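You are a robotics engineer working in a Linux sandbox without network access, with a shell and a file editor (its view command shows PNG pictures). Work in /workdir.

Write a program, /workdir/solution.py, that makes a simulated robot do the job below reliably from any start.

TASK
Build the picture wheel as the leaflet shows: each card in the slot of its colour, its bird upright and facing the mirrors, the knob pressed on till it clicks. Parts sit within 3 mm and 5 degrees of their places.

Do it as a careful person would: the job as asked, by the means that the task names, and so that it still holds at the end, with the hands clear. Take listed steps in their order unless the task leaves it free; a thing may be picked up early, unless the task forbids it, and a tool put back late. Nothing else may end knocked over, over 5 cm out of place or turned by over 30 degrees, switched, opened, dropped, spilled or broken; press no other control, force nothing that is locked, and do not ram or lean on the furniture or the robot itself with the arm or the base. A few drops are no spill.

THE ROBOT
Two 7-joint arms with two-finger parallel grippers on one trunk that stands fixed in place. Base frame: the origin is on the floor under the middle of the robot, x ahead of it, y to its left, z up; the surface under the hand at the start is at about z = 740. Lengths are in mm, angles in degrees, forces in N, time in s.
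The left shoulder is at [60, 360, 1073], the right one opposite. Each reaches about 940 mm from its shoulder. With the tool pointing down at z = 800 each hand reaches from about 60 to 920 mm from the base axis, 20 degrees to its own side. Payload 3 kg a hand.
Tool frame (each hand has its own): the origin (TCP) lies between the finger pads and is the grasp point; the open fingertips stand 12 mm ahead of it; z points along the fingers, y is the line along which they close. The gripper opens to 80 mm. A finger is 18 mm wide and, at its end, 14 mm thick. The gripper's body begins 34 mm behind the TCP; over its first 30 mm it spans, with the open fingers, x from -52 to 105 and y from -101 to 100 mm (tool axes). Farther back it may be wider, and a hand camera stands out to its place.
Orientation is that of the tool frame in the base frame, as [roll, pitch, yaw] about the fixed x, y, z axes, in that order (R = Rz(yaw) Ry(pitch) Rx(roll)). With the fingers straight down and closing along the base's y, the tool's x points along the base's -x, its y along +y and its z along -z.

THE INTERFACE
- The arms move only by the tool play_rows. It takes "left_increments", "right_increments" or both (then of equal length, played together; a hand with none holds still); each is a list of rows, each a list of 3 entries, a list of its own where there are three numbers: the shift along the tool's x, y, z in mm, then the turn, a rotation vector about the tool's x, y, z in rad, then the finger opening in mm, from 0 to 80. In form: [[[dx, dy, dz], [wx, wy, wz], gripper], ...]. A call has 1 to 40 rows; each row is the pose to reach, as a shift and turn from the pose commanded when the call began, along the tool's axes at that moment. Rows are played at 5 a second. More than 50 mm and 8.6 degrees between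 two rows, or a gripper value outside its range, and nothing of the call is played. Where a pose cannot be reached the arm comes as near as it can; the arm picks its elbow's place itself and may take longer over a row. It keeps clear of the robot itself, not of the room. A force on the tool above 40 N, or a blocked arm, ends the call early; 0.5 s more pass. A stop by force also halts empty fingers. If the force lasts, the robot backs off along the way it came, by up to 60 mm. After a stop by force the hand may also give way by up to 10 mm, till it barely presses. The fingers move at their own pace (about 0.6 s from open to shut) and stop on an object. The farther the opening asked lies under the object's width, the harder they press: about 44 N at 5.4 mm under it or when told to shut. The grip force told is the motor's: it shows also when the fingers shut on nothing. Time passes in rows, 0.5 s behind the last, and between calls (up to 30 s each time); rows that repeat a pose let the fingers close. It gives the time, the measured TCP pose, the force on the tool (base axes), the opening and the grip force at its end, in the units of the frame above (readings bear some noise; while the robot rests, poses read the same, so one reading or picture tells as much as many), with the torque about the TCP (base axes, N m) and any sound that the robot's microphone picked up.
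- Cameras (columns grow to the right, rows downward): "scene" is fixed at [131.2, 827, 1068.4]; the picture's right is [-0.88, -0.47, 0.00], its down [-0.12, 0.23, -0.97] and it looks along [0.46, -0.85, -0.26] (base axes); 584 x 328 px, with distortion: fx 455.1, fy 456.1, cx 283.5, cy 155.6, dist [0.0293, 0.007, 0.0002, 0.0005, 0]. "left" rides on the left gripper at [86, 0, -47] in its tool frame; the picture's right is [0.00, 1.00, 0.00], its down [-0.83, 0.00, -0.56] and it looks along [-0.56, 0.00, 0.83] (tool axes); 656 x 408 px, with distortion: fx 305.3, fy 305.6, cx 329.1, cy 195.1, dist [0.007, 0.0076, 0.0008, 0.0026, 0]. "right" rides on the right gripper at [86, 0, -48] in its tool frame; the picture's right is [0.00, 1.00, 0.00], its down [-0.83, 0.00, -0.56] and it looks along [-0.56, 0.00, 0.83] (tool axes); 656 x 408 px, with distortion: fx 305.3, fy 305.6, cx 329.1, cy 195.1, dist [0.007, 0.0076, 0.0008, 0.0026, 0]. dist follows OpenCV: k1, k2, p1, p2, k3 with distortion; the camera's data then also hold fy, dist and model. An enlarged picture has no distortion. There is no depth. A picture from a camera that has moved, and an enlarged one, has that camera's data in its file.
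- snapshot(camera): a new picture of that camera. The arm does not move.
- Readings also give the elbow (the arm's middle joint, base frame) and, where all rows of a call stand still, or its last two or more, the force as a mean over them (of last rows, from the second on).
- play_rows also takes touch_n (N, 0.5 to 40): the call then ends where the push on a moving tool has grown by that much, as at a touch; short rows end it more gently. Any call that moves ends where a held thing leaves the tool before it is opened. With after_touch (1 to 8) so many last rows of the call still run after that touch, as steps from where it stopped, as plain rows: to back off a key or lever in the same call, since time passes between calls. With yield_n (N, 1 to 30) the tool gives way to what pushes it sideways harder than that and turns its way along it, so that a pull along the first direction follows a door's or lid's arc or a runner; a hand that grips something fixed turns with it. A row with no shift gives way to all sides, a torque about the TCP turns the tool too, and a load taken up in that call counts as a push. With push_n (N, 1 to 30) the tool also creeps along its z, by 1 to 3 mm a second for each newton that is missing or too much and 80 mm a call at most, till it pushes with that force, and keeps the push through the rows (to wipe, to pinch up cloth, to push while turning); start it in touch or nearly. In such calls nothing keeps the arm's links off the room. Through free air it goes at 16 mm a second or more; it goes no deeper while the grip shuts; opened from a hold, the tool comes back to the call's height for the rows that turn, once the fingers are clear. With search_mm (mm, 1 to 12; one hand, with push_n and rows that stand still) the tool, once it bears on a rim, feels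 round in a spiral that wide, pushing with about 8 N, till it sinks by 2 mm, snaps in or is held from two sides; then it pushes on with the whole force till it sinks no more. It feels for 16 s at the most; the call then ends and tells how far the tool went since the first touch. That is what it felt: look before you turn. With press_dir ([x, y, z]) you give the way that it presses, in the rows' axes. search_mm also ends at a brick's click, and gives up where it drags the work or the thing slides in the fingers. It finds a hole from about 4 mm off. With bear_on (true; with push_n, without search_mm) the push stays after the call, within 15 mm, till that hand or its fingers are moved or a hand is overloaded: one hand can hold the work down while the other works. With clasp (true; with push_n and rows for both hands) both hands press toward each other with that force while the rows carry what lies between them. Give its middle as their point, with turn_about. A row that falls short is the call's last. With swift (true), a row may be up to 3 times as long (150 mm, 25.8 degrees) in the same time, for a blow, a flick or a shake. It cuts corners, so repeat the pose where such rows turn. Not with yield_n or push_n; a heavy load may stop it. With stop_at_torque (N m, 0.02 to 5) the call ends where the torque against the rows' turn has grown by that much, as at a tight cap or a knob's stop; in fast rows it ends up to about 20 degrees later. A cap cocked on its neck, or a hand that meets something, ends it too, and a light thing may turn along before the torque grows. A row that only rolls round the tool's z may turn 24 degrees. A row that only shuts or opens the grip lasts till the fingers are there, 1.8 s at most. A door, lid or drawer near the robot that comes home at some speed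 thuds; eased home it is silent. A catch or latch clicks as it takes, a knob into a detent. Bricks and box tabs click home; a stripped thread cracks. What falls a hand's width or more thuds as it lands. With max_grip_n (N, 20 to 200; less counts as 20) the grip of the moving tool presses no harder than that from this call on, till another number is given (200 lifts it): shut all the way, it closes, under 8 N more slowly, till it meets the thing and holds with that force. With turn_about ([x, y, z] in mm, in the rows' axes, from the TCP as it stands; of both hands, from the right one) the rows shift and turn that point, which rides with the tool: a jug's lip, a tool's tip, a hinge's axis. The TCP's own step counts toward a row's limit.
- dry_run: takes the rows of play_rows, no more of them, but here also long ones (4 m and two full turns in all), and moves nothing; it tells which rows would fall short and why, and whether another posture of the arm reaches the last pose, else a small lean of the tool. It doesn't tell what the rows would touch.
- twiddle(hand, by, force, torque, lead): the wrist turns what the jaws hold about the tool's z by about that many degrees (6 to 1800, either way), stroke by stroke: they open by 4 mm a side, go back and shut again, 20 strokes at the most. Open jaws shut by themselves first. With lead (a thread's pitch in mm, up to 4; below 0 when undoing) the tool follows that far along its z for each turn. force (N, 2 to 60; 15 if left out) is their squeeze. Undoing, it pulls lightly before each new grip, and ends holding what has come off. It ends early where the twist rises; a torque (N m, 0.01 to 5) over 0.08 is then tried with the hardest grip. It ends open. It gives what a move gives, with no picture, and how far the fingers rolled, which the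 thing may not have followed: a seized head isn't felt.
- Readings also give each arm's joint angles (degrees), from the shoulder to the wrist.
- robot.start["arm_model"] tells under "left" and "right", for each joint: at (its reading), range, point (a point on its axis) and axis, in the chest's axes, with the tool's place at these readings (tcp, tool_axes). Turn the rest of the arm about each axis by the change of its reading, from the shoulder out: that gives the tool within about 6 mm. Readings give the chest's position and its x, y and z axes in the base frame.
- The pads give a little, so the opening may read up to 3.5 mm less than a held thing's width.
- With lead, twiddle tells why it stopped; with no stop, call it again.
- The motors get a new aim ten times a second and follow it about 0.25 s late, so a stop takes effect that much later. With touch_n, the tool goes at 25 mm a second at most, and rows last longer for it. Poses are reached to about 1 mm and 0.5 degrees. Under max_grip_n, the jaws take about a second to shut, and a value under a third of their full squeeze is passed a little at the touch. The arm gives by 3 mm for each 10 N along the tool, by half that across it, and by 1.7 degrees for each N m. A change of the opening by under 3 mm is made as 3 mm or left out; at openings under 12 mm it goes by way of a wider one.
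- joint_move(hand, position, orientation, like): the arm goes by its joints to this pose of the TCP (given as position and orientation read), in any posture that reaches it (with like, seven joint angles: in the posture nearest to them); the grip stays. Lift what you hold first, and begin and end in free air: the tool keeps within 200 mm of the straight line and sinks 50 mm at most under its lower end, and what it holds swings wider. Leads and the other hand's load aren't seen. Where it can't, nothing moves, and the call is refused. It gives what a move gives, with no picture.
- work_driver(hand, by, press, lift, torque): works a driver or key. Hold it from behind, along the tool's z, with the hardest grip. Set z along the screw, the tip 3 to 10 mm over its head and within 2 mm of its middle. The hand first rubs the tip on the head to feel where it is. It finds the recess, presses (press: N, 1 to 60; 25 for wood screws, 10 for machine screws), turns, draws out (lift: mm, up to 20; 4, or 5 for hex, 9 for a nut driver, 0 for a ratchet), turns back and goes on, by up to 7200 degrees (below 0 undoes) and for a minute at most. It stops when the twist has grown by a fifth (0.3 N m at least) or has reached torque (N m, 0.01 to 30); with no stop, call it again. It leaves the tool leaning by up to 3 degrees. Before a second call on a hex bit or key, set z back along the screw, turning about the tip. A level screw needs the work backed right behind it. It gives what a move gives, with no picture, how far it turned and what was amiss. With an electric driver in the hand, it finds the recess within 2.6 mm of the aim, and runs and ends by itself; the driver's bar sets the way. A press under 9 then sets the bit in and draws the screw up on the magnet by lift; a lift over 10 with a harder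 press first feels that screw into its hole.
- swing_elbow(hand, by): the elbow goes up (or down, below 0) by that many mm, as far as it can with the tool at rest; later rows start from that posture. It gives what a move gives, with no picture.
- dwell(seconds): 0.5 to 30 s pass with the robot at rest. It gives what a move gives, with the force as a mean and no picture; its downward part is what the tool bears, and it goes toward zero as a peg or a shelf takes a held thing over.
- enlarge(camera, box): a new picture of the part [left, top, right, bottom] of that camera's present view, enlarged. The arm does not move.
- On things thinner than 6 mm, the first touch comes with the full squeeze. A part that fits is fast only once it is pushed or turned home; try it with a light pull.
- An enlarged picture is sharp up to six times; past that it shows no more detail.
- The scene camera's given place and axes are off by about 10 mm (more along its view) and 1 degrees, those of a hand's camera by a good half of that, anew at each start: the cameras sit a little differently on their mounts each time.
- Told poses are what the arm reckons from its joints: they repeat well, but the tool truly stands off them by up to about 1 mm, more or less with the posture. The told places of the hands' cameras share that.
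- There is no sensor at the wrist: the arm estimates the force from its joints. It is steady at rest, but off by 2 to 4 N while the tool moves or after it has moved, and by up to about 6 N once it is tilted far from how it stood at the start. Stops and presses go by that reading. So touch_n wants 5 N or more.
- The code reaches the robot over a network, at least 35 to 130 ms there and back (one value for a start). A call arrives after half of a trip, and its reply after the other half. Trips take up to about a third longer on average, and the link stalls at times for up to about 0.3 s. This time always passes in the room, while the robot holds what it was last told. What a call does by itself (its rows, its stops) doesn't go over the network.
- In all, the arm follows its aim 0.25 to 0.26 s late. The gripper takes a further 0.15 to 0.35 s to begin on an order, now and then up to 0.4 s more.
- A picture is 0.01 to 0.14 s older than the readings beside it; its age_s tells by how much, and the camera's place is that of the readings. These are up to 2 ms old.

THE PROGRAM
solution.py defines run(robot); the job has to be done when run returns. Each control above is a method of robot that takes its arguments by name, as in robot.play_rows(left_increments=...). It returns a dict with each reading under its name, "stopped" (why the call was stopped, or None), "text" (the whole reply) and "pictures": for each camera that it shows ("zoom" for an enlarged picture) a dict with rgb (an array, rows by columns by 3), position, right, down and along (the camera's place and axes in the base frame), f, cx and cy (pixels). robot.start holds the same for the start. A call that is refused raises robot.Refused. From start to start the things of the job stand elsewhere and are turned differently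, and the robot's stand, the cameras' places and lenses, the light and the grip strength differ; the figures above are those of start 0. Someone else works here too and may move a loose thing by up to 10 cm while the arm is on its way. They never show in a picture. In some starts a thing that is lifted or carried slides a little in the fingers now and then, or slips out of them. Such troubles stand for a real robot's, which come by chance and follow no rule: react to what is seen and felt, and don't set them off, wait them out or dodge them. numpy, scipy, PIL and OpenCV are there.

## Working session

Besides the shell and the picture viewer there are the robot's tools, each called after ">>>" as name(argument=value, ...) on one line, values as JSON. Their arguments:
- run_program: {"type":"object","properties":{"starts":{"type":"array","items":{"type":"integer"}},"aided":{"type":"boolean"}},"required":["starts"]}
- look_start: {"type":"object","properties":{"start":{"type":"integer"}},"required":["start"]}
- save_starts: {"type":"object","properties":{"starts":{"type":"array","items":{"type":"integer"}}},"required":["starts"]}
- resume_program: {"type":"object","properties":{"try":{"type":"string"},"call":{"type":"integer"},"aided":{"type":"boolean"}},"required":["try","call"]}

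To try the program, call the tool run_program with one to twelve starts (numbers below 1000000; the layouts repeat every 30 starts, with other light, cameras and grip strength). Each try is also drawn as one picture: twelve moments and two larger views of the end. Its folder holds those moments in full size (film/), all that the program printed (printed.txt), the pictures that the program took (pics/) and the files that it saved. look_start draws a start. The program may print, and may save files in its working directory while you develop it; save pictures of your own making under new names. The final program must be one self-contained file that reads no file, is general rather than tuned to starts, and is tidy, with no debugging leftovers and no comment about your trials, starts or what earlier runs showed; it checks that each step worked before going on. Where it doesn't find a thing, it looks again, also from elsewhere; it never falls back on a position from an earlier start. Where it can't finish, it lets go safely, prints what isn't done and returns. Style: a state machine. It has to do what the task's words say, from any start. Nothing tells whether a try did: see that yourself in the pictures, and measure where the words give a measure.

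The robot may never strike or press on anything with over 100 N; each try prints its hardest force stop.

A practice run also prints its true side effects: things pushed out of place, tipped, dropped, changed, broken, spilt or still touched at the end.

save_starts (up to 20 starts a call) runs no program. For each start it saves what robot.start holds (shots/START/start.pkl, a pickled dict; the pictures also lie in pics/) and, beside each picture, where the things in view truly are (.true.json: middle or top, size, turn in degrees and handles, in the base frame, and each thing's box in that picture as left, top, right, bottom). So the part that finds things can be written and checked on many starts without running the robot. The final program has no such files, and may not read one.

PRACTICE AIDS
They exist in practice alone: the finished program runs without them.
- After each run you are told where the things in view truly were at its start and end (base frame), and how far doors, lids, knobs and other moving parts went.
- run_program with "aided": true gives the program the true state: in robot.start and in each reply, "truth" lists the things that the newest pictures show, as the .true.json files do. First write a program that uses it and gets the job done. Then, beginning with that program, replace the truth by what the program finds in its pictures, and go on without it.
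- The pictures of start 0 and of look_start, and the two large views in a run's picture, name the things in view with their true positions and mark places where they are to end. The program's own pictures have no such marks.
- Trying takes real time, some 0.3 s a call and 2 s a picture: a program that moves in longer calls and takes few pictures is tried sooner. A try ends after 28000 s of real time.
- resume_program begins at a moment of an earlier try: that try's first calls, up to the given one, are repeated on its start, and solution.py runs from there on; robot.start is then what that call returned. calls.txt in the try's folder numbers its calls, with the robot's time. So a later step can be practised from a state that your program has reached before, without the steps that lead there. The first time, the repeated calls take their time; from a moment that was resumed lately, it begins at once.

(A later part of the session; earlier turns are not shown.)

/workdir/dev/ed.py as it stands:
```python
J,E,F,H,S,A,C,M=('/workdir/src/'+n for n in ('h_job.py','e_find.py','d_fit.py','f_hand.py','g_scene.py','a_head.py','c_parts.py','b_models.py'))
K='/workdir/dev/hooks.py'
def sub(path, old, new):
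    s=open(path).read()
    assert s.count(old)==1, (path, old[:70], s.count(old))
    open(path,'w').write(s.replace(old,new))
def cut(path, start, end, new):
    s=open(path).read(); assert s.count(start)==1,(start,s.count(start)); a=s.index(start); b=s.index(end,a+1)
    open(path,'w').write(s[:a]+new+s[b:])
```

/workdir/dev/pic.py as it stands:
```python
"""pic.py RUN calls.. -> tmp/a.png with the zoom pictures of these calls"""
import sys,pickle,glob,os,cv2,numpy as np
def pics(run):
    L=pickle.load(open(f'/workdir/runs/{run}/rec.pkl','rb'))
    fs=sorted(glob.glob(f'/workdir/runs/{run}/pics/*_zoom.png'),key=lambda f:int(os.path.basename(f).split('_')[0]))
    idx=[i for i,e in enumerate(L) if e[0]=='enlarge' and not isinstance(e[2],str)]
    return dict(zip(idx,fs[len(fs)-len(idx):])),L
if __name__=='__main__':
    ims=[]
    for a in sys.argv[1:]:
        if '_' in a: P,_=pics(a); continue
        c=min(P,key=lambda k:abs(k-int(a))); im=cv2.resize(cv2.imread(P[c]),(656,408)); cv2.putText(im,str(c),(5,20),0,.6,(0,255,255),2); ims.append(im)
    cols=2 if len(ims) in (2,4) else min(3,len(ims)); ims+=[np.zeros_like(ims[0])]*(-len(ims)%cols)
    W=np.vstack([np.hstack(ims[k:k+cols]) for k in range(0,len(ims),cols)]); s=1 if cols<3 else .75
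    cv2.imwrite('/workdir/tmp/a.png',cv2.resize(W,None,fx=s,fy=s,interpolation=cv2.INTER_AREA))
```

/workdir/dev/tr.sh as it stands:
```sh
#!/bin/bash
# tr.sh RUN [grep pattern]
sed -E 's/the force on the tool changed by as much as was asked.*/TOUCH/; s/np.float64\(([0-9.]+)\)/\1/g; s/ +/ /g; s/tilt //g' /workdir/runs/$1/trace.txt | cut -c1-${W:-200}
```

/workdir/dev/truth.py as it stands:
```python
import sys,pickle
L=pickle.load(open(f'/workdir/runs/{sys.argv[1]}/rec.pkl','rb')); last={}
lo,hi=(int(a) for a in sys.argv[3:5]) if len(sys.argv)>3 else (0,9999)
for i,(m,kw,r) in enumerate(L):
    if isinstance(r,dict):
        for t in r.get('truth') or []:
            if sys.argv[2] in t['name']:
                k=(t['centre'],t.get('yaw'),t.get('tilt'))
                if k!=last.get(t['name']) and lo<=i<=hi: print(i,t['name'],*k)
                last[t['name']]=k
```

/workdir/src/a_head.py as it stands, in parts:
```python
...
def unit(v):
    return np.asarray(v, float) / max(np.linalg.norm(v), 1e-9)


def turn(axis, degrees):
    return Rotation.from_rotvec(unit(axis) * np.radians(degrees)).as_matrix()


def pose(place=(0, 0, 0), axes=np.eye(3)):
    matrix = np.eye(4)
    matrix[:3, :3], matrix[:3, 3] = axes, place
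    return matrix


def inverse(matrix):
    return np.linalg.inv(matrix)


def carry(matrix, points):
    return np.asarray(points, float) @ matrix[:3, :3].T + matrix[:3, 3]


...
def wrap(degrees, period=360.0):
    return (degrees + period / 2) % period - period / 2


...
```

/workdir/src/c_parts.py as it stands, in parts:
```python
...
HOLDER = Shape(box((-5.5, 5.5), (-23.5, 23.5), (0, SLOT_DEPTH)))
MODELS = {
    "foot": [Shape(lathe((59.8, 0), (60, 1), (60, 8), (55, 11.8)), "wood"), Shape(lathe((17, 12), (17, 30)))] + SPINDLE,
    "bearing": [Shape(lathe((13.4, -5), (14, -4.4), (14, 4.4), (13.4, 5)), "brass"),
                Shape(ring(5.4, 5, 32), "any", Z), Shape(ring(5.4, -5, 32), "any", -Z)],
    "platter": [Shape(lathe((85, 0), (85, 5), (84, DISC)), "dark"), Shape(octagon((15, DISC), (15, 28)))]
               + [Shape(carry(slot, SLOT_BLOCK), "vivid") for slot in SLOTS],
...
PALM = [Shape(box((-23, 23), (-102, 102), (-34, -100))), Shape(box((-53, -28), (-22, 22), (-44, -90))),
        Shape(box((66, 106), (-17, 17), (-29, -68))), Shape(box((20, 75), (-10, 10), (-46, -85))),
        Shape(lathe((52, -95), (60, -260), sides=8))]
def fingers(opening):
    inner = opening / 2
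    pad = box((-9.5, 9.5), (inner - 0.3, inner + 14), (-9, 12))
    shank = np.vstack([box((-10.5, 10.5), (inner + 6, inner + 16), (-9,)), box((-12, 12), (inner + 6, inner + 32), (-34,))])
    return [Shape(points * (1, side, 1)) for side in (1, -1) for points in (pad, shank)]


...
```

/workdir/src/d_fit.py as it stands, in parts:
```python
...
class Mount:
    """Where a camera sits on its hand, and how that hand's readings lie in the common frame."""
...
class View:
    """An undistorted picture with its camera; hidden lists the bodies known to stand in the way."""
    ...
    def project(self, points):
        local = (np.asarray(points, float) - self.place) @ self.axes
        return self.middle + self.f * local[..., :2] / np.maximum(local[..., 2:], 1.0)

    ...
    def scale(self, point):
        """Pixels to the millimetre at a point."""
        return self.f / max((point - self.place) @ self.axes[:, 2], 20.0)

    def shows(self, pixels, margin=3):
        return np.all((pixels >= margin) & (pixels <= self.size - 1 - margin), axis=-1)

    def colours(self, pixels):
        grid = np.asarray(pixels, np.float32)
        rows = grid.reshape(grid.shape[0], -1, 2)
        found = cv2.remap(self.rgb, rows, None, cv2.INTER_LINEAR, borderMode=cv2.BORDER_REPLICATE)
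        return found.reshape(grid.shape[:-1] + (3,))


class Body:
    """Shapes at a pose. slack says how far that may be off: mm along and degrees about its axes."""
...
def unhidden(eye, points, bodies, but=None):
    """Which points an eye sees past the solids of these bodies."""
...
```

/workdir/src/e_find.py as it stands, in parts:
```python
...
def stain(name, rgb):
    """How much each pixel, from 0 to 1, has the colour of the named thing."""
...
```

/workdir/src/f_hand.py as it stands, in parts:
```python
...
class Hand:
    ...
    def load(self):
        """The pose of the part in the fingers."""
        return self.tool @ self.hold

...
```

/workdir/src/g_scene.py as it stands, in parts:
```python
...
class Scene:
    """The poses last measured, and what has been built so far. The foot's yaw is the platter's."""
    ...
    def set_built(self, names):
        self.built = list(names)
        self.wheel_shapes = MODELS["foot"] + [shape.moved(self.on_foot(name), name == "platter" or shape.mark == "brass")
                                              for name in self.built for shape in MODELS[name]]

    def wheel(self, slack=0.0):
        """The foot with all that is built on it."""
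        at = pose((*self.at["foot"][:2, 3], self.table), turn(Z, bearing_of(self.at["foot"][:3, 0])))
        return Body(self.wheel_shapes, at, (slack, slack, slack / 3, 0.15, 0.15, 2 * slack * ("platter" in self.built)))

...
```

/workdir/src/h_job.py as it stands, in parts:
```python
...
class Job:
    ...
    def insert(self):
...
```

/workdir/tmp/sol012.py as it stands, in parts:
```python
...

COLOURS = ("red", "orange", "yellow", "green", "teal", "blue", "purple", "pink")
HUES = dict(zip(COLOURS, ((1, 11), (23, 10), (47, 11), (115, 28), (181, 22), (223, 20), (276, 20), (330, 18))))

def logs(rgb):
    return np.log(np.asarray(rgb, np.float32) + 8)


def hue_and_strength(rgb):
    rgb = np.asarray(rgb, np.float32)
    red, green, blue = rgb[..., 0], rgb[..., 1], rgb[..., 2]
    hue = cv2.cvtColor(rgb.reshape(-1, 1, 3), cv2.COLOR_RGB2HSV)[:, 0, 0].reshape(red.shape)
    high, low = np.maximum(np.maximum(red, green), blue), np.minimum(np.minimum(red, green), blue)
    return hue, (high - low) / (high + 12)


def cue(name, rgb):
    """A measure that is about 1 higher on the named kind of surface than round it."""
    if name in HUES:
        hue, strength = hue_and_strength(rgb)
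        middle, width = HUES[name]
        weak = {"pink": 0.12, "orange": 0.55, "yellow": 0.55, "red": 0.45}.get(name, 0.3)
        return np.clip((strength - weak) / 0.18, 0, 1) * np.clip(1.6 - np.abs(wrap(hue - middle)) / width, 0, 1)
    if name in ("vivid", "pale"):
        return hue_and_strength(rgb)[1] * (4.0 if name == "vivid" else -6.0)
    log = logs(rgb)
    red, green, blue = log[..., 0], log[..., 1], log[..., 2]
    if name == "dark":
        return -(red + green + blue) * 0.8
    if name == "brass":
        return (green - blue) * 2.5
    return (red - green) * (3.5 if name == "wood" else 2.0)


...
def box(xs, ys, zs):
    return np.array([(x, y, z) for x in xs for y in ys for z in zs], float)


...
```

View /workdir/tmp/a.png

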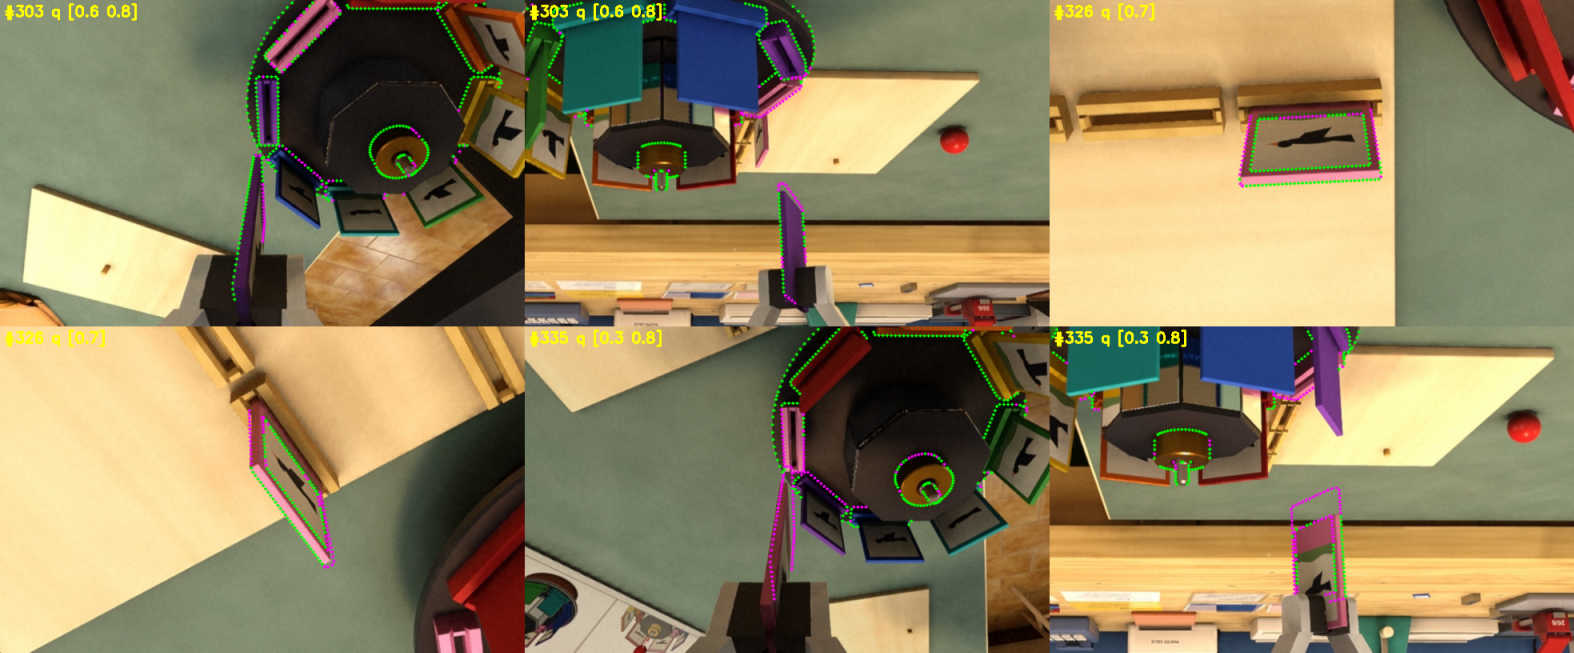

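```bash
cd /workdir && cat > dev/hues.py <<'E'
"""hues.py: colour of table and card frames per run and camera, from truth"""
import sys,pickle,glob,os,numpy as np,cv2
sys.path.insert(0,'/workdir/dev'); import build
G={'__name__':'x','_LIVE':True}; exec(build.s,G); globals().update({k:v for k,v in G.items() if not k.startswith('__')})
def views(run):
    L=pickle.load(open(f'{run}/rec.pkl','rb')); S=pickle.load(open(f'{run}/snaps.pkl','rb'))
    fs=sorted(glob.glob(f'{run}/pics/*_zoom.png'),key=lambda f:int(os.path.basename(f).split('_')[0]))
    fs=fs[len(fs)-sum(1 for e in L if e[0]=='enlarge' and not isinstance(e[2],str)):]; k=0; last=L[0][2]
    for i,(m,kw,r) in enumerate(L):
        if not isinstance(r,dict): continue
        if m!='enlarge': last=r; continue
        snap=([s for s in S if s[0]<i])[-1]; h=kw['camera']
        mo=Mount.__new__(Mount); vars(mo).update(S[-1][2]['hands'][h][1])
        yield i,h,snap,(lambda r=r,k=k,last=last,mo=mo,h=h:View(dict(r['pictures']['zoom'],rgb=cv2.imread(fs[k])[...,::-1]),last[h+'_position'],mo)),r,last
        k+=1
if __name__=='__main__':
  out=[]
  for run in sorted(sum([glob.glob(f'runs/{n}_start*') for n in sys.argv[1:]],[])):
    tab={}; cols={}
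    for i,h,snap,mk,r,last in views(run):
        name=snap[2]['job']['name']
        if h not in tab:
            v=mk(); m=stain('table',v.rgb)>0; lg=logs(v.rgb[m]); p=stain('paper',v.rgb)>0; lp=logs(v.rgb[p])
            tab[h]=(np.median(lg[:,0]-lg[:,1]),np.median(lg[:,2]-lg[:,1]),np.median(v.rgb[m][:,1]),np.median(lp[:,0]-lp[:,1]),np.median(lp[:,2]-lp[:,1]))
        if name in COLOURS and snap[1] in('locate','aim','check'):
            t=[t for t in r.get('truth') or [] if t['name']==name+' bird card']
            if not t or t[0]['tilt']>3: continue
            v=mk(); at=pose(np.array(t[0]['centre'])-Z*26,turn(Z,t[0]['yaw']-90))
            side=np.sign(carry(inverse(at),v.place)[0])
            if abs(unit(carry(inverse(at),v.place))[0])<.25: continue
            pts=carry(at,box((1.5*side,),np.linspace(-14,14,8),(10.5,) if side>0 else (15,22,30)))
            px=v.project(pts)
            if v.shows(px).all(): out.append((run,h,name,snap[1],np.median(v.colours(px),axis=0),tab[h]))
    print(run,*['%s %.2f %.2f g%d paper %.2f %.2f'%(h[0],*t) for h,t in tab.items()])
  pickle.dump(out,open('tmp/hues.pkl','wb'))
E
python dev/hues.py 024 025
```

```text
runs/024_start1 l -0.13 -0.12 g122 paper 0.04 -0.06 r -0.12 -0.13 g120 paper 0.04 -0.06
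runs/024_start10 l -0.12 -0.12 g173 paper 0.00 -0.05 r -0.12 -0.14 g141 paper 0.04 -0.07
runs/024_start11 l -0.10 -0.19 g112 paper 0.05 -0.08 r -0.11 -0.16 g95 paper 0.05 -0.05
runs/024_start12 l -0.09 -0.14 g116 paper 0.05 -0.04 r -0.07 -0.17 g124 paper 0.05 -0.06
runs/024_start14 l -0.15 -0.12 g134 paper -0.01 -0.05 r -0.14 -0.13 g141 paper 0.00 -0.04
runs/024_start19 l -0.13 -0.20 g113 paper 0.03 -0.08 r -0.06 -0.23 g92 paper 0.06 -0.08
runs/024_start26 l -0.06 -0.19 g115 paper 0.10 -0.11 r -0.09 -0.17 g105 paper 0.07 -0.09
runs/024_start27 l -0.13 -0.14 g150 paper 0.02 -0.07 r -0.14 -0.15 g112 paper 0.04 -0.08
runs/024_start5 l -0.09 -0.18 g78 paper 0.04 -0.06 r -0.11 -0.20 g89 paper 0.02 -0.06
runs/024_start6 l -0.16 -0.10 g142 paper 0.01 -0.03 r -0.11 -0.12 g155 paper 0.01 -0.05
runs/024_start7 l -0.11 -0.19 g104 paper 0.04 -0.06 r -0.08 -0.22 g98 paper 0.06 -0.09
runs/024_start9 l -0.10 -0.15 g158 paper 0.00 -0.05 r -0.15 -0.14 g112 paper 0.01 -0.06
runs/025_start1 l -0.13 -0.12 g122 paper 0.04 -0.06 r -0.12 -0.13 g120 paper 0.04 -0.06
runs/025_start10 l -0.12 -0.12 g173 paper 0.00 -0.05 r -0.12 -0.14 g141 paper 0.04 -0.07
runs/025_start13 l -0.04 -0.23 g160 paper 0.01 -0.12 r -0.08 -0.22 g130 paper 0.07 -0.13
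runs/025_start14 l -0.15 -0.12 g134 paper -0.01 -0.05 r -0.14 -0.13 g141 paper 0.00 -0.04
runs/025_start15 l -0.13 -0.12 g104 paper 0.03 -0.04 r -0.09 -0.16 g86 paper 0.07 -0.07
runs/025_start16 l -0.07 -0.13 g156 paper 0.04 -0.06 r -0.11 -0.13 g160 paper 0.00 -0.02
runs/025_start17 l -0.04 -0.21 g138 paper 0.11 -0.11 r -0.10 -0.19 g108 paper 0.06 -0.09
runs/025_start20 l -0.07 -0.14 g168 paper 0.02 -0.06 r -0.08 -0.16 g149 paper 0.05 -0.08
runs/025_start21 l -0.12 -0.14 g134 paper 0.01 -0.03 r -0.09 -0.20 g123 paper 0.04 -0.08
runs/025_start26 l -0.06 -0.19 g115 paper 0.10 -0.11 r -0.09 -0.18 g105 paper 0.07 -0.09
runs/025_start27 l -0.13 -0.14 g149 paper 0.02 -0.07 r -0.14 -0.15 g112 paper 0.04 -0.08
runs/025_start9 l -0.10 -0.15 g158 paper 0.00 -0.05 r -0.15 -0.14 g112 paper 0.01 -0.06
```

```bash
cd /workdir && cat > tmp/h2.py <<'E'
import sys,pickle,numpy as np,cv2
sys.path.insert(0,'/workdir/dev'); import build
G={'__name__':'x','_LIVE':True}; exec(build.s,G); globals().update({k:v for k,v in G.items() if not k.startswith('__')})
O=pickle.load(open('tmp/hues.pkl','rb'))
for c in COLOURS:
    R=[o for o in O if o[2]==c]
    for wb in (0,1):
        rgb=np.array([(o[4]+8)*np.exp(-wb*np.array([o[5][0]+.11,0,o[5][1]+.16]))-8 for o in R]).clip(0,255)
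        h,s=hue_and_strength(rgb); d=wrap(h-HUES[c][0]); q=cue(c,rgb)
        print(c,wb,len(R),'hue',HUES[c],np.percentile(d,[1,5,25,50,75,95,99]).round(0),'str',(np.percentile(s,[1,5,50,95])*100).round(0),'cue<.6: %d'%(q<.6).sum())
for o in O:
    if o[2]=='pink' and cue('pink',o[4][None])<.7: print(o[:5],hue_and_strength(o[4][None])[0])
E
python tmp/h2.py
```

```text
red 0 83 hue (1, 11) [-1. -1.  1.  2.  3.  8. 40.] str [51. 61. 77. 80.] cue<.6: 3
red 1 83 hue (1, 11) [-2. -1.  1.  2.  3.  8. 38.] str [53. 61. 77. 80.] cue<.6: 3
orange 0 83 hue (23, 10) [-11.  -9.  -4.   0.  10.  12.  14.] str [34. 35. 71. 83.] cue<.6: 43
orange 1 83 hue (23, 10) [-10.  -9.  -4.  -0.   9.  12.  13.] str [36. 37. 70. 83.] cue<.6: 44
yellow 0 75 hue (47, 11) [-25. -21. -11.  -9.  -6.  -0.   1.] str [72. 77. 83. 87.] cue<.6: 23
yellow 1 75 hue (47, 11) [-25. -20. -11.  -9.  -5.  -0.   0.] str [72. 77. 82. 87.] cue<.6: 17
green 0 80 hue (115, 28) [-125.  -96.  -16.   -5.   -0.    5.    8.] str [ 9. 14. 53. 58.] cue<.6: 17
green 1 80 hue (115, 28) [-112. -100.  -18.   -4.   -0.    7.    9.] str [11. 15. 53. 58.] cue<.6: 17
teal 0 77 hue (181, 22) [-162. -126.  -17.   -7.   -2.    3.   92.] str [ 7. 19. 59. 70.] cue<.6: 22
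teal 1 77 hue (181, 22) [-156. -131.  -14.   -6.   -3.    5.  104.] str [ 9. 18. 59. 71.] cue<.6: 20
blue 0 67 hue (223, 20) [-42.   0.   2.   5.   9.  13.  16.] str [27. 39. 57. 69.] cue<.6: 7
blue 1 67 hue (223, 20) [-47.  -0.   2.   5.   9.  12.  14.] str [30. 39. 57. 69.] cue<.6: 7
purple 0 77 hue (276, 20) [-96. -76.  -6.   4.  18. 138. 153.] str [13. 15. 49. 60.] cue<.6: 32
purple 1 77 hue (276, 20) [-97. -74.  -6.   1.  19. 142. 166.] str [ 4. 19. 49. 62.] cue<.6: 30
pink 0 83 hue (330, 18) [-50.  -0.  13.  18.  22.  41.  73.] str [10. 23. 49. 58.] cue<.6: 47
pink 1 83 hue (330, 18) [-50.   2.  14.  16.  21.  44.  73.] str [12. 21. 46. 58.] cue<.6: 31
('runs/024_start11', 'right', 'pink', 'locate', array([87.3, 37.8, 46.1], dtype=float32)) [349.9]
('runs/024_start11', 'right', 'pink', 'check', array([82.7, 26.8, 38.3], dtype=float32)) [347.6]
('runs/024_start11', 'left', 'pink', 'check', array([56.7, 50.7, 36.3], dtype=float32)) [42.3]
('runs/024_start12', 'right', 'pink', 'locate', array([47.4, 16.8, 20.8], dtype=float32)) [352.]
('runs/024_start12', 'right', 'pink', 'locate', array([65.8, 27.6, 31. ], dtype=float32)) [354.8]
('runs/024_start12', 'right', 'pink', 'check', array([118.7,  50.4,  57.8], dtype=float32)) [353.5]
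('runs/024_start12', 'left', 'pink', 'check', array([40.9, 35.8, 35.3], dtype=float32)) [4.8]
('runs/024_start19', 'right', 'pink', 'locate', array([156.1,  88.5,  96.6], dtype=float32)) [352.8]
('runs/024_start19', 'right', 'pink', 'check', array([80.1, 27.2, 35.3], dtype=float32)) [350.7]
('runs/024_start19', 'left', 'pink', 'check', array([40.8, 35. , 29.8], dtype=float32)) [28.3]
('runs/024_start26', 'right', 'pink', 'locate', array([139.9,  64.6,  78.1], dtype=float32)) [349.3]
('runs/024_start26', 'right', 'pink', 'locate', array([161.5,  84.4,  94.7], dtype=float32)) [352.]
('runs/024_start26', 'left', 'pink', 'aim', array([193.7,  95.5, 114.7], dtype=float32)) [348.3]
('runs/024_start5', 'right', 'pink', 'check', array([65.7, 22. , 31.1], dtype=float32)) [347.5]
('runs/024_start5', 'left', 'pink', 'check', array([26.6, 23.2, 17.9], dtype=float32)) [36.7]
('runs/024_start6', 'right', 'pink', 'locate', array([111.6,  51.6,  62.9], dtype=float32)) [348.7]
('runs/024_start6', 'right', 'pink', 'locate', array([120.9,  57.7,  66.1], dtype=float32)) [352.]
('runs/024_start6', 'left', 'pink', 'check', array([35.3, 32.9, 33.8], dtype=float32)) [337.6]
('runs/024_start7', 'right', 'pink', 'locate', array([88.9, 39.5, 49.5], dtype=float32)) [347.8]
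('runs/024_start7', 'right', 'pink', 'locate', array([106.8,  52.9,  59.9], dtype=float32)) [352.3]
('runs/024_start7', 'right', 'pink', 'check', array([80.7, 29.8, 38.7], dtype=float32)) [349.5]
('runs/024_start7', 'left', 'pink', 'check', array([50.8, 48.7, 39.7], dtype=float32)) [48.4]
('runs/025_start1', 'right', 'pink', 'locate', array([145.5,  73.7,  85.4], dtype=float32)) [350.2]
('runs/025_start10', 'right', 'pink', 'check', array([81.7, 31. , 41.7], dtype=float32)) [347.3]
('runs/025_start10', 'left', 'pink', 'check', array([113.6,  45.9, 102.1], dtype=float32)) [310.2]
('runs/025_start13', 'right', 'pink', 'locate', array([98.9, 38.3, 38.2], dtype=float32)) [0.1]
('runs/025_start13', 'left', 'pink', 'aim', array([146.2,  67.3,  77.8], dtype=float32)) [352.]
('runs/025_start13', 'left', 'pink', 'aim', array([133.9,  61.3,  71.1], dtype=float32)) [351.9]
('runs/025_start13', 'left', 'pink', 'aim', array([145.1,  67.3,  77.5], dtype=float32)) [352.1]
('runs/025_start13', 'left', 'pink', 'aim', array([126.4,  57.1,  66.9], dtype=float32)) [351.6]
('runs/025_start13', 'left', 'pink', 'aim', array([139.2,  64.8,  73.5], dtype=float32)) [352.9]
('runs/025_start13', 'left', 'pink', 'aim', array([131.5,  59.2,  69.7], dtype=float32)) [351.3]
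('runs/025_start13', 'left', 'pink', 'aim', array([137.6,  62.1,  73. ], dtype=float32)) [351.4]
('runs/025_start13', 'left', 'pink', 'aim', array([132.2,  59.4,  69.5], dtype=float32)) [351.6]
('runs/025_start13', 'left', 'pink', 'aim', array([137.1,  63.7,  73. ], dtype=float32)) [352.4]
('runs/025_start13', 'left', 'pink', 'aim', array([132.8,  61.3,  70.6], dtype=float32)) [352.1]
('runs/025_start13', 'left', 'pink', 'aim', array([139.6,  65.3,  74.2], dtype=float32)) [352.8]
('runs/025_start14', 'right', 'pink', 'locate', array([163.8,  87.9, 103.7], dtype=float32)) [347.5]
('runs/025_start14', 'right', 'pink', 'check', array([76.8, 36.4, 41.4], dtype=float32)) [352.6]
('runs/025_start15', 'right', 'pink', 'locate', array([136.4,  96.5,  87.4], dtype=float32)) [11.2]
('runs/025_start15', 'right', 'pink', 'check', array([58.8, 18.5, 26.4], dtype=float32)) [348.2]
('runs/025_start15', 'left', 'pink', 'check', array([64.8, 31. , 88. ], dtype=float32)) [275.6]
('runs/025_start16', 'right', 'pink', 'locate', array([128.1,  55.9,  60. ], dtype=float32)) [356.6]
('runs/025_start16', 'left', 'pink', 'aim', array([170.3,  84.9, 103.6], dtype=float32)) [346.8]
('runs/025_start17', 'right', 'pink', 'locate', array([95.1, 42.5, 54.1], dtype=float32)) [346.8]
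('runs/025_start17', 'left', 'pink', 'aim', array([127.2,  59.2,  72.5], dtype=float32)) [348.3]
('runs/025_start17', 'right', 'pink', 'check', array([62.9, 16.8, 25.9], dtype=float32)) [348.1]
('runs/025_start17', 'left', 'pink', 'check', array([87.4, 21.8, 34.7], dtype=float32)) [348.3]
('runs/025_start20', 'right', 'pink', 'locate', array([109. ,  44.3,  49.7], dtype=float32)) [355.]
('runs/025_start20', 'right', 'pink', 'locate', array([122.9,  56. ,  60. ], dtype=float32)) [356.3]
('runs/025_start20', 'left', 'pink', 'aim', array([141.9,  69.6,  84.1], dtype=float32)) [348.]
('runs/025_start20', 'left', 'pink', 'check', array([104.4,  49.5, 129.1], dtype=float32)) [281.4]
('runs/025_start27', 'right', 'pink', 'locate', array([118. ,  57.8,  66. ], dtype=float32)) [351.8]
('runs/025_start27', 'right', 'pink', 'locate', array([115. ,  70.9,  66.7], dtype=float32)) [5.3]
('runs/025_start27', 'right', 'pink', 'check', array([63.5, 25.6, 32.5], dtype=float32)) [349.1]
```

```bash
cd /workdir && cat > tmp/h3.py <<'E'
import sys; sys.path.insert(0,'/workdir/dev')
from hues import *
D={c:{} for c in COLOURS}
for run in sorted(glob.glob('runs/025_start*')+[r for r in glob.glob('runs/024_start*') if r.split('start')[1] in('5','6','7','11','12','19')]):
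    for i,h,snap,mk,r,last in views(run):
        name=snap[2]['job']['name']
        if snap[1] not in('locate','aim','check','review') or name not in COLOURS: continue
        T={t['name'].split()[0]:t for t in r.get('truth') or [] if t['name'].endswith('bird card')}
        B={c:Body(MODELS[c]+[HOLDER]*(t['centre'][2]<815),pose(np.array(t['centre'])-Z*26,turn(Z,t['yaw']-90))) for c,t in T.items()}
        sc=Scene(); vars(sc).update(snap[2]['scene']); sc.set_built([b for b in sc.built if b not in COLOURS])
        tool=pose(last['right_position'],Rotation.from_euler('xyz',last['right_orientation'],degrees=True).as_matrix())
        v=mk()
        for c,b in B.items():
            if T[c]['tilt']>1 or v.scale(b.place)<2: continue
            eye=unit(carry(inverse(b.pose),v.place)-Z*26)
            faces={}
            if eye[0]<-.2: faces['back']=box((-1.6,),np.linspace(-14,14,6),(18,26,34,44))
            if eye[0]>.2 and T[c]['centre'][2]>830: faces['front']=box((1.7,),np.linspace(-14,14,6),(4,8))
            for f,p in faces.items():
                pts=carry(b.pose,p); px=v.project(pts)
                ok=v.shows(px)&unhidden(v.place,pts,[o for o in B.values() if o is not b]+[sc.wheel(),Body(fingers(last['right_grip_width'])+PALM,tool)])
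                if ok.mean()>.7: D[c].setdefault(f+('H' if T[c]['centre'][2]>830 else 'W' if T[c]['centre'][2]>800 else 'B'),[]).append(np.median(v.colours(px[ok]),axis=0))
            if eye[2]>.6:
                pts=carry(b.pose,box(np.arange(-2.5,2.6,.5),np.linspace(-14,14,6),(52,))); px=v.project(pts)
                if v.shows(px).all() and c!=name:
                    col=np.median(v.colours(px).reshape(11,6,3),axis=1); hh,ss=hue_and_strength(col); sc_=(col.max(1)-col.min(1))*(abs(wrap(hh-HUES[c][0]))<25)
                    D[c].setdefault('top',[]).append(col[np.argmax(sc_)])
pickle.dump(D,open('tmp/hues3.pkl','wb'))
for c in COLOURS:
    for f,R in sorted(D[c].items()):
        R=np.array(R); h,s=hue_and_strength(R); d=wrap(h-HUES[c][0])+HUES[c][0]
        print(c,f,len(R),'hue',np.percentile(d,[2,10,50,90,98]).round(0),'str',(np.percentile(s,[2,10,50,95])*100).round(0),'max',np.percentile(R.max(1),[5,50,95]).round(0),'cue<.6: %.0f%%'%((cue(c,R)<.6).mean()*100))
E
python tmp/h3.py
```

```text
red backW 53 hue [1. 2. 2. 3. 4.] str [74. 76. 78. 82.] max [110. 150. 181.] cue<.6: 0%
red top 96 hue [0. 1. 2. 3. 3.] str [70. 72. 74. 79.] max [111. 180. 252.] cue<.6: 0%
orange backW 4 hue [23. 23. 23. 24. 24.] str [82. 82. 83. 84.] max [168. 196. 226.] cue<.6: 0%
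orange top 56 hue [23. 24. 26. 29. 32.] str [69. 72. 82. 86.] max [202. 241. 255.] cue<.6: 4%
yellow backW 23 hue [44. 44. 46. 47. 47.] str [76. 77. 80. 82.] max [153. 176. 239.] cue<.6: 0%
yellow frontH 18 hue [40. 41. 45. 47. 49.] str [78. 80. 83. 86.] max [138. 164. 226.] cue<.6: 0%
yellow top 51 hue [44. 44. 47. 53. 56.] str [65. 69. 80. 85.] max [200. 242. 255.] cue<.6: 6%
green backW 33 hue [112. 113. 119. 120. 121.] str [53. 54. 55. 58.] max [ 85. 103. 117.] cue<.6: 0%
green frontH 17 hue [108. 110. 115. 122. 125.] str [52. 53. 55. 59.] max [ 71.  89. 129.] cue<.6: 0%
green top 38 hue [110. 110. 113. 117. 118.] str [48. 51. 53. 57.] max [124. 152. 208.] cue<.6: 0%
teal backW 77 hue [172. 175. 178. 181. 184.] str [66. 68. 69. 71.] max [ 73. 107. 176.] cue<.6: 0%
teal frontH 11 hue [172. 174. 180. 180. 181.] str [68. 68. 70. 71.] max [ 79.  96. 113.] cue<.6: 0%
teal top 80 hue [174. 175. 179. 182. 183.] str [61. 63. 67. 70.] max [107. 148. 193.] cue<.6: 0%
blue backB 1 hue [225. 225. 225. 225. 225.] str [56. 56. 56. 56.] max [130. 130. 130.] cue<.6: 0%
blue backW 57 hue [223. 223. 224. 225. 225.] str [66. 66. 69. 71.] max [101. 125. 160.] cue<.6: 0%
blue top 93 hue [223. 223. 224. 226. 226.] str [58. 62. 65. 69.] max [126. 170. 232.] cue<.6: 0%
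purple backH 1 hue [285. 285. 285. 285. 285.] str [49. 49. 49. 49.] max [77. 77. 77.] cue<.6: 0%
purple backW 41 hue [272. 274. 277. 289. 290.] str [50. 51. 53. 57.] max [ 92. 118. 143.] cue<.6: 0%
purple frontH 6 hue [268. 268. 271. 274. 276.] str [54. 55. 56. 59.] max [ 79. 101. 131.] cue<.6: 0%
purple top 112 hue [269. 271. 277. 283. 286.] str [51. 52. 55. 58.] max [110. 148. 209.] cue<.6: 0%
pink backB 1 hue [348. 348. 348. 348. 348.] str [40. 40. 40. 40.] max [194. 194. 194.] cue<.6: 0%
pink frontH 26 hue [333. 339. 347. 352. 352.] str [37. 41. 47. 50.] max [131. 146. 204.] cue<.6: 42%
pink top 26 hue [338. 339. 346. 349. 350.] str [36. 37. 41. 46.] max [174. 230. 254.] cue<.6: 19%
```

```bash
cd /workdir && cat > tmp/e3.py <<'E'
import sys; sys.path.insert(0,'/workdir/dev')
from ed import *
cut(M,'COLOURS = (','def logs(','''# For each colour of card, in the order of the slots: its hue, the spread of that, and the bounds of its strength.
HUES = {"red": (1, 11, 0.52, 2), "orange": (24, 10, 0.55, 2), "yellow": (47, 11, 0.55, 2), "green": (115, 28, 0.3, 2),
        "teal": (179, 22, 0.3, 2), "blue": (224, 20, 0.3, 2), "purple": (279, 22, 0.3, 2), "pink": (345, 16, 0.17, 0.76)}
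COLOURS = tuple(HUES)


''')
cut(M,'        middle, width = HUES[name]','    if name in ("vivid"','''        middle, spread, weak, strong = HUES[name]
        return np.clip(np.minimum(strength - weak, strong - strength) / 0.18, 0, 1) * np.clip(1.6 - np.abs(wrap(hue - middle)) / spread, 0, 1)
''')
E
python tmp/e3.py; python dev/replay.py runs/025_start13 303 326 335 | cut -c1-150; cp tmp/a.png tmp/b.png; python dev/pic.py 025_start26 62 63 73 74; python dev/truth.py 025_start26 "brass bearing" 50 75 | uniq -f1
```

```text
[aim purple] #300 t=0
  load moved 1.4 hold [-0.4  0.1 45.6] lean 1.3 REL [-0.7  0.2  0.2] q [0.73, 0.84]
[locate pink] #322 t=0
  measure pink True [ 590.3 -164.2  749.5] ERR [0.3 0.9 1.5] tilt 2/0 dyaw 0.4 q 0.80
[aim pink] #332 t=0
  load moved 2.4 hold [-2.2  0.2 47.8] lean 0.2 REL [ 0.4 -0.2 -0. ] q [0.87, 0.74]
50 brass bearing [571.0, 43.0, 878.0] -58.0 1
51 brass bearing [571.0, 43.0, 877.0] -58.0 1
52 brass bearing [571.0, 44.0, 877.0] -58.0 1
54 brass bearing [572.0, 44.0, 867.0] -58.0 0
55 brass bearing [572.0, 44.0, 866.0] -58.0 0
56 brass bearing [571.0, 44.0, 867.0] -58.0 0
57 brass bearing [572.0, 44.0, 867.0] -58.0 1
58 brass bearing [572.0, 44.0, 822.0] -69.0 1
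59 brass bearing [572.0, 44.0, 782.0] -69.0 1
69 brass bearing [572.0, 42.0, 782.0] -69.0 1
70 brass bearing [572.0, 42.0, 782.0] -68.0 1
71 brass bearing [572.0, 42.0, 782.0] -69.0 1
```

View /workdir/tmp/a.png

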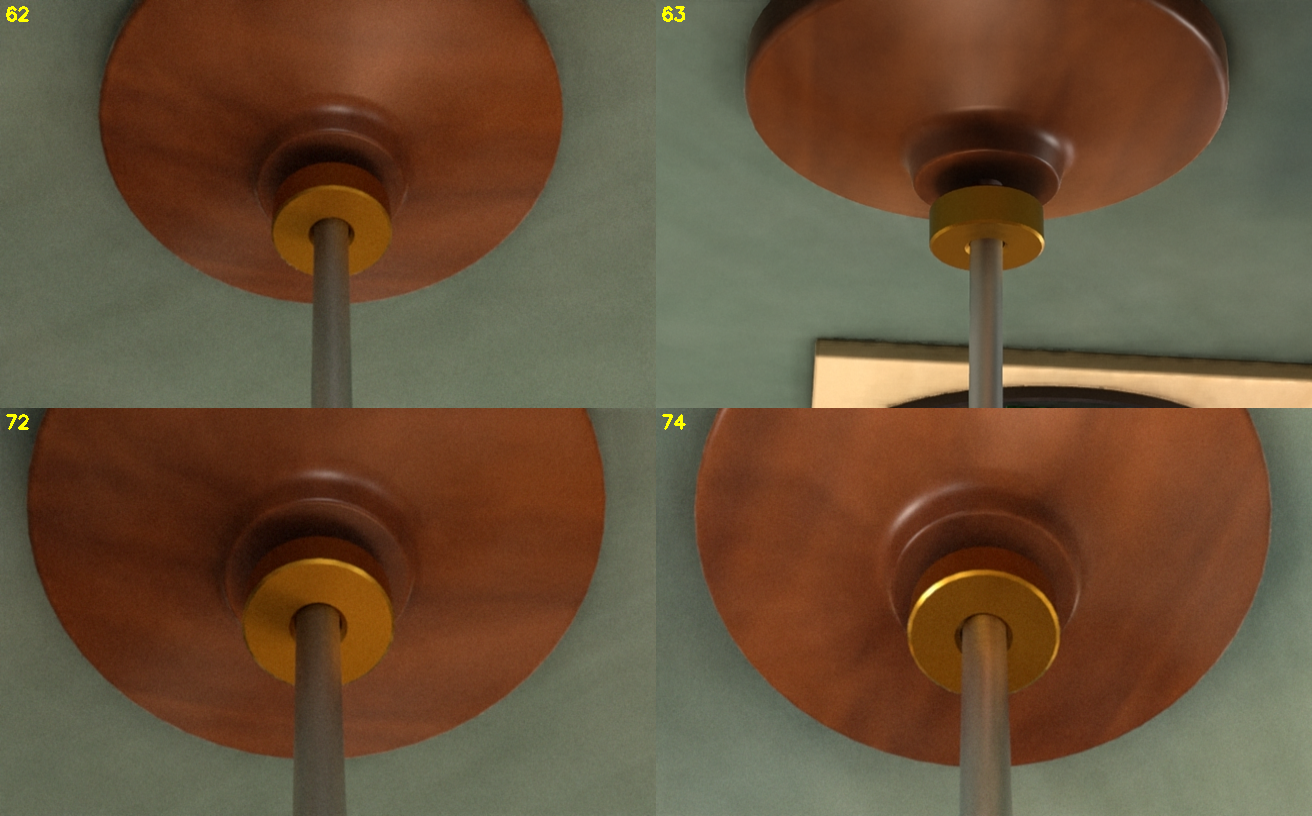

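```bash
cd /workdir && W=150 dev/tr.sh 025_start10 | sed -n '/check blue/,/grasp purple/p' | head -40; W=150 dev/tr.sh 025_start20 | grep -A1 -E "^\[aim|TROUBLE|tool went|at seat" | grep -v "^--" | grep -E "load moved|TROUBLE|went|at seat" | head -40
```

```text
[check blue] #282 t=420
 at seat blue q 0.87 off [0.1 0.5 0. ] lean 0.4 yaw 0.4 ERR [ 0.1 -0.4 -0.1] 0/0 dyaw -0.6
[locate purple] #285 t=422
 elbow right [24.9, -54.1, -28.1, 156.6, -23.4, 75.5, 13.9] -> [-8.2, -48.0, -0.3, 158.1, -0.1, 69.7, -8.4]
 TROUBLE the purple is nowhere to be seen #299 q [0.87]
[recover purple] #299 t=446
[locate purple] #299 t=446
 measure purple False [725.4 24.9 747.5] q 0.46
 TROUBLE the purple is nowhere to be seen #315 q [0.46]
[recover purple] #315 t=470
[locate purple] #315 t=470
 TROUBLE the purple is nowhere to be seen #327 q [0.0]
[recover purple] #327 t=488
[locate purple] #327 t=488
 elbow right [35.4, 22.5, -35.8, 90.7, 13.8, 71.2, -143.0] -> [1.0, 19.2, 5.2, 90.6, -1.7, 70.4, -134.2]
 measure purple True [ 603.3 -176.9 748.4] ERR [-2.6 -0.1 0.2] 7/0 dyaw -0.0 q 0.83
[grasp purple] #338 t=508
 load moved 1.2 hold [ 0.3 -0.3 8.3] lean 0.9 REL [-0.2 -0.5 0.2] q [0.97, 0.93]
 at seat bearing q 0.87 off [-0.5 0.5 -0.1] lean 0.4 yaw 5.6 ERR [ 0.7 0. -0.4] 0/0 
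 at seat platter q 0.79 off [ 0.1 0.8 -0.3] lean 0.5 yaw 21.4 ERR [ 1.2 -0.2 -0.6] 0/0 dyaw -0.7
 load moved 2.4 hold [-2. 1.2 46.5] lean 1.7 REL [-0.2 1.1 -0.4] q [0.71, 0.87]
 at seat drum q 0.86 off [0.8 0.4 0.3] lean 0.4 yaw 0.1 ERR [ 0. 0.3 -0.2] 0/0 dyaw -0.1
 load moved 3.6 hold [-0.7 -1.7 43.9] lean 0.1 REL [-0.5 3.1 1.7] q [0.82, 0.84]
 TROUBLE the red did not go in #137 q [0.82, 0.84]
 load moved 0.8 hold [-0.3 -1.6 44.6] lean 0.1 REL [-0.2 2.4 1.3] q [0.85, 0.86]
 #147 right [637.1, 149.2, 830.1] F [0.2, -1.7, 2.4] w 3.0 the right tool went since the first touch: [-0.6, 2.7, -9.4] | stopped in row 2 (right hand
 at seat red q 0.91 off [0.1 0.2 0. ] lean 0.3 yaw 0.2 ERR [ 0.3 1. -0.3] 0/1 dyaw -0.5
 load moved 1.9 hold [-1. -0.1 45.4] lean 0.5 REL [-0.7 1. 0.6] q [0.85, 0.89]
 at seat orange q 0.92 off [-0. 0.1 -0. ] lean 0.5 yaw 0.4 ERR [ 0.2 -0. -0.2] 0/1 dyaw -0.3
 load moved 1.4 hold [-0.3 0.1 46.3] lean 0.5 REL [-0.2 0.9 -0.3] q [0.88, 0.91]
 at seat yellow q 0.74 off [0.5 0.1 0.4] lean 0.5 yaw -0.5 ERR [-0.2 -0.1 -0.1] 1/1 dyaw -0.8
 load moved 2.2 hold [ 1.3 -1.5 48.1] lean 0.2 REL [-0.6 -1.9 -1.3] q [0.88, 0.87]
 TROUBLE the green did not go in #222 q [0.88, 0.87]
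 load moved 0.3 hold [ 1.4 -1.4 48.2] lean 0.1 REL [-0.7 -2. -1.9] q [0.88, 0.86]
 #233 right [642.9, 21.8, 831.7] F [0.4, -1.1, 1.4] w 2.3 the right tool went since the first touch: [3.0, -1.3, -9.1] | stopped in row 2 (right hand)
 at seat green q 0.95 off [-0. 0.3 0.1] lean 5.4 yaw -0.0 ERR [ 0.4 -0. -0.6] 5/6 dyaw -0.6
 load moved 2.5 hold [-1.5 -1.5 45.7] lean 0.2 REL [ 0. -1.3 -0.8] q [0.92, 0.85]
 TROUBLE the teal did not go in #258 q [0.92, 0.85]
 load moved 0.5 hold [-1.3 -1.5 45.8] lean 0.1 REL [-0.6 -1.2 -1.5] q [0.92, 0.82]
 #269 right [589.4, 17.4, 829.5] F [-0.7, -2.5, 0.5] w 3.0 the right tool went since the first touch: [0.3, -2.5, -9.1] | stopped in row 2 (right hand
 at seat teal q 0.93 off [ 0.3 0.2 -0. ] lean 0.2 yaw -0.1 ERR [ 0. -0.4 -0.7] 0/1 dyaw -0.2
 load moved 1.7 hold [-0.3 -1.1 45.8] lean 1.0 REL [-0. 2.5 0.5] q [0.86, 0.8]
 TROUBLE the blue did not go in #311 q [0.86, 0.8]
 load moved 0.6 hold [-0.1 -1.1 45.7] lean 0.9 REL [-0.9 2.4 0.4] q [0.9, 0.8]
 #319 right [617.4, 154.4, 831.2] F [0.0, -0.6, 2.1] w 2.6 the right tool went since the first touch: [-3.2, 2.8, -9.1] | stopped in row 2 (right hand
 at seat blue q 0.92 off [ 0.3 -0.5 0.3] lean 0.8 yaw 0.1 ERR [-0.1 -0. 0.1] 1/1 dyaw 0.3
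 load moved 1.2 hold [-0.1 -0.1 46.8] lean 0.3 REL [-0.6 0.6 -0.3] q [0.72, 0.86]
 at seat purple q 0.90 off [ 0.1 -0. 0.4] lean 0.4 yaw 0.0 ERR [-0.2 -0. 0. ] 0/0 dyaw -0.4
 load moved 1.0 hold [ 0.6 -0. 47.3] lean 0.7 REL [-0.3 -0.1 -0.5] q [0.4, 0.86]
 at seat pink q 0.79 off [ 0.2 -1. 0.1] lean 0.1 yaw -0.1 ERR [-0.2 -0.2 -0.1] 0/0 dyaw -0.1
 at seat drum q 0.69 off [-0.7 0.2 0.7] lean 0.4 yaw -0.3 ERR [-0. 0.6 0. ] 0/0 dyaw -0.1
 at seat red q 0.90 off [ 0.7 -0.2 -0. ] lean 0.2 yaw -0.0 ERR [ 0.3 0.5 -0.4] 0/0 dyaw 0.2
 at seat orange q 0.77 off [-0.2 0.6 0.3] lean 0.6 yaw -0.2 ERR [-0.3 -0.4 -0.2] 1/0 dyaw 0.0
 at seat yellow q 0.84 off [0.3 0.4 0.1] lean 0.3 yaw -0.0 ERR [-0. 0.3 -0.6] 0/0 dyaw 0.2
 at seat green q 0.75 off [-0.7 -0.1 0.4] lean 0.9 yaw -0.1 ERR [ 0.5 0.1 -0.3] 1/0 dyaw 0.2
 at seat teal q 0.86 off [ 0.3 -0.2 0.2] lean 0.1 yaw -0.2 ERR [ 1.1 0. -0.4] 0/0 dyaw 0.0
 at seat blue q 0.74 off [-0.1 -0.4 0.3] lean 0.6 yaw -0.1 ERR [-0.1 -0.3 -0.2] 1/0 dyaw 0.2
```

```bash
cd /workdir && W=150 dev/tr.sh 025_start20 | grep -E "^\[(insert|grasp) (red|green|teal|blue)"; python dev/replay.py runs/025_start20 129 214 250 | cut -c1-150
```

```text
[grasp red] #122 t=200
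[insert red] #131 t=213
[insert red] #140 t=226
[grasp green] #203 t=323
[insert green] #214 t=337
[insert green] #225 t=351
[grasp teal] #244 t=383
[insert teal] #253 t=396
[insert teal] #261 t=408
[grasp blue] #293 t=466
[insert blue] #303 t=480
[insert blue] #314 t=494
[aim red] #128 t=0
  load moved 3.6 hold [-0.7 -1.7 43.9] lean 0.1 REL [-0.5  3.1  1.7] q [0.83, 0.84]
[aim green] #211 t=0
  load moved 2.2 hold [ 1.3 -1.5 48.1] lean 0.2 REL [-0.6 -1.9 -1.3] q [0.88, 0.87]
[grasp teal] #244 t=0
  grasp at [ 554.5 -266.2  794.4] yaw 84 lean 0
  lower left 24.4 F [0.5, 0.9, -0.6]
  TROUBLE the fingers met something on their way to the teal #251 q [0.64]
```

```bash
cd /workdir && python dev/replay.py runs/025_start20 131 214 253 | cut -c1-150; python dev/truth.py 025_start20 "red bird card" 122 137 | uniq -f1;  python dev/truth.py 025_start20 "walnut wheel foot" 20 337 | uniq -f1
```

```text
[aim red] #128 t=0
  load moved 3.6 hold [-0.7 -1.7 43.9] lean 0.1 REL [-0.5  3.1  1.7] q [0.83, 0.84]
[aim green] #211 t=0
  load moved 2.2 hold [ 1.3 -1.5 48.1] lean 0.2 REL [-0.6 -1.9 -1.3] q [0.88, 0.87]
[aim teal] #250 t=0
  load moved 2.5 hold [-1.5 -1.5 45.7] lean 0.2 REL [ 0.  -1.3 -0.8] q [0.92, 0.85]
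128 red bird card [630.0, -165.0, 799.0] -95.0 0
129 red bird card [640.0, 147.0, 898.0] -23.0 0
132 red bird card [639.0, 147.0, 827.0] -18.0 1
133 red bird card [638.0, 147.0, 823.0] -18.0 0
134 red bird card [638.0, 147.0, 822.0] -18.0 1
135 red bird card [639.0, 147.0, 820.0] -18.0 1
136 red bird card [638.0, 147.0, 820.0] -19.0 0
137 red bird card [638.0, 147.0, 830.0] -19.0 0
```

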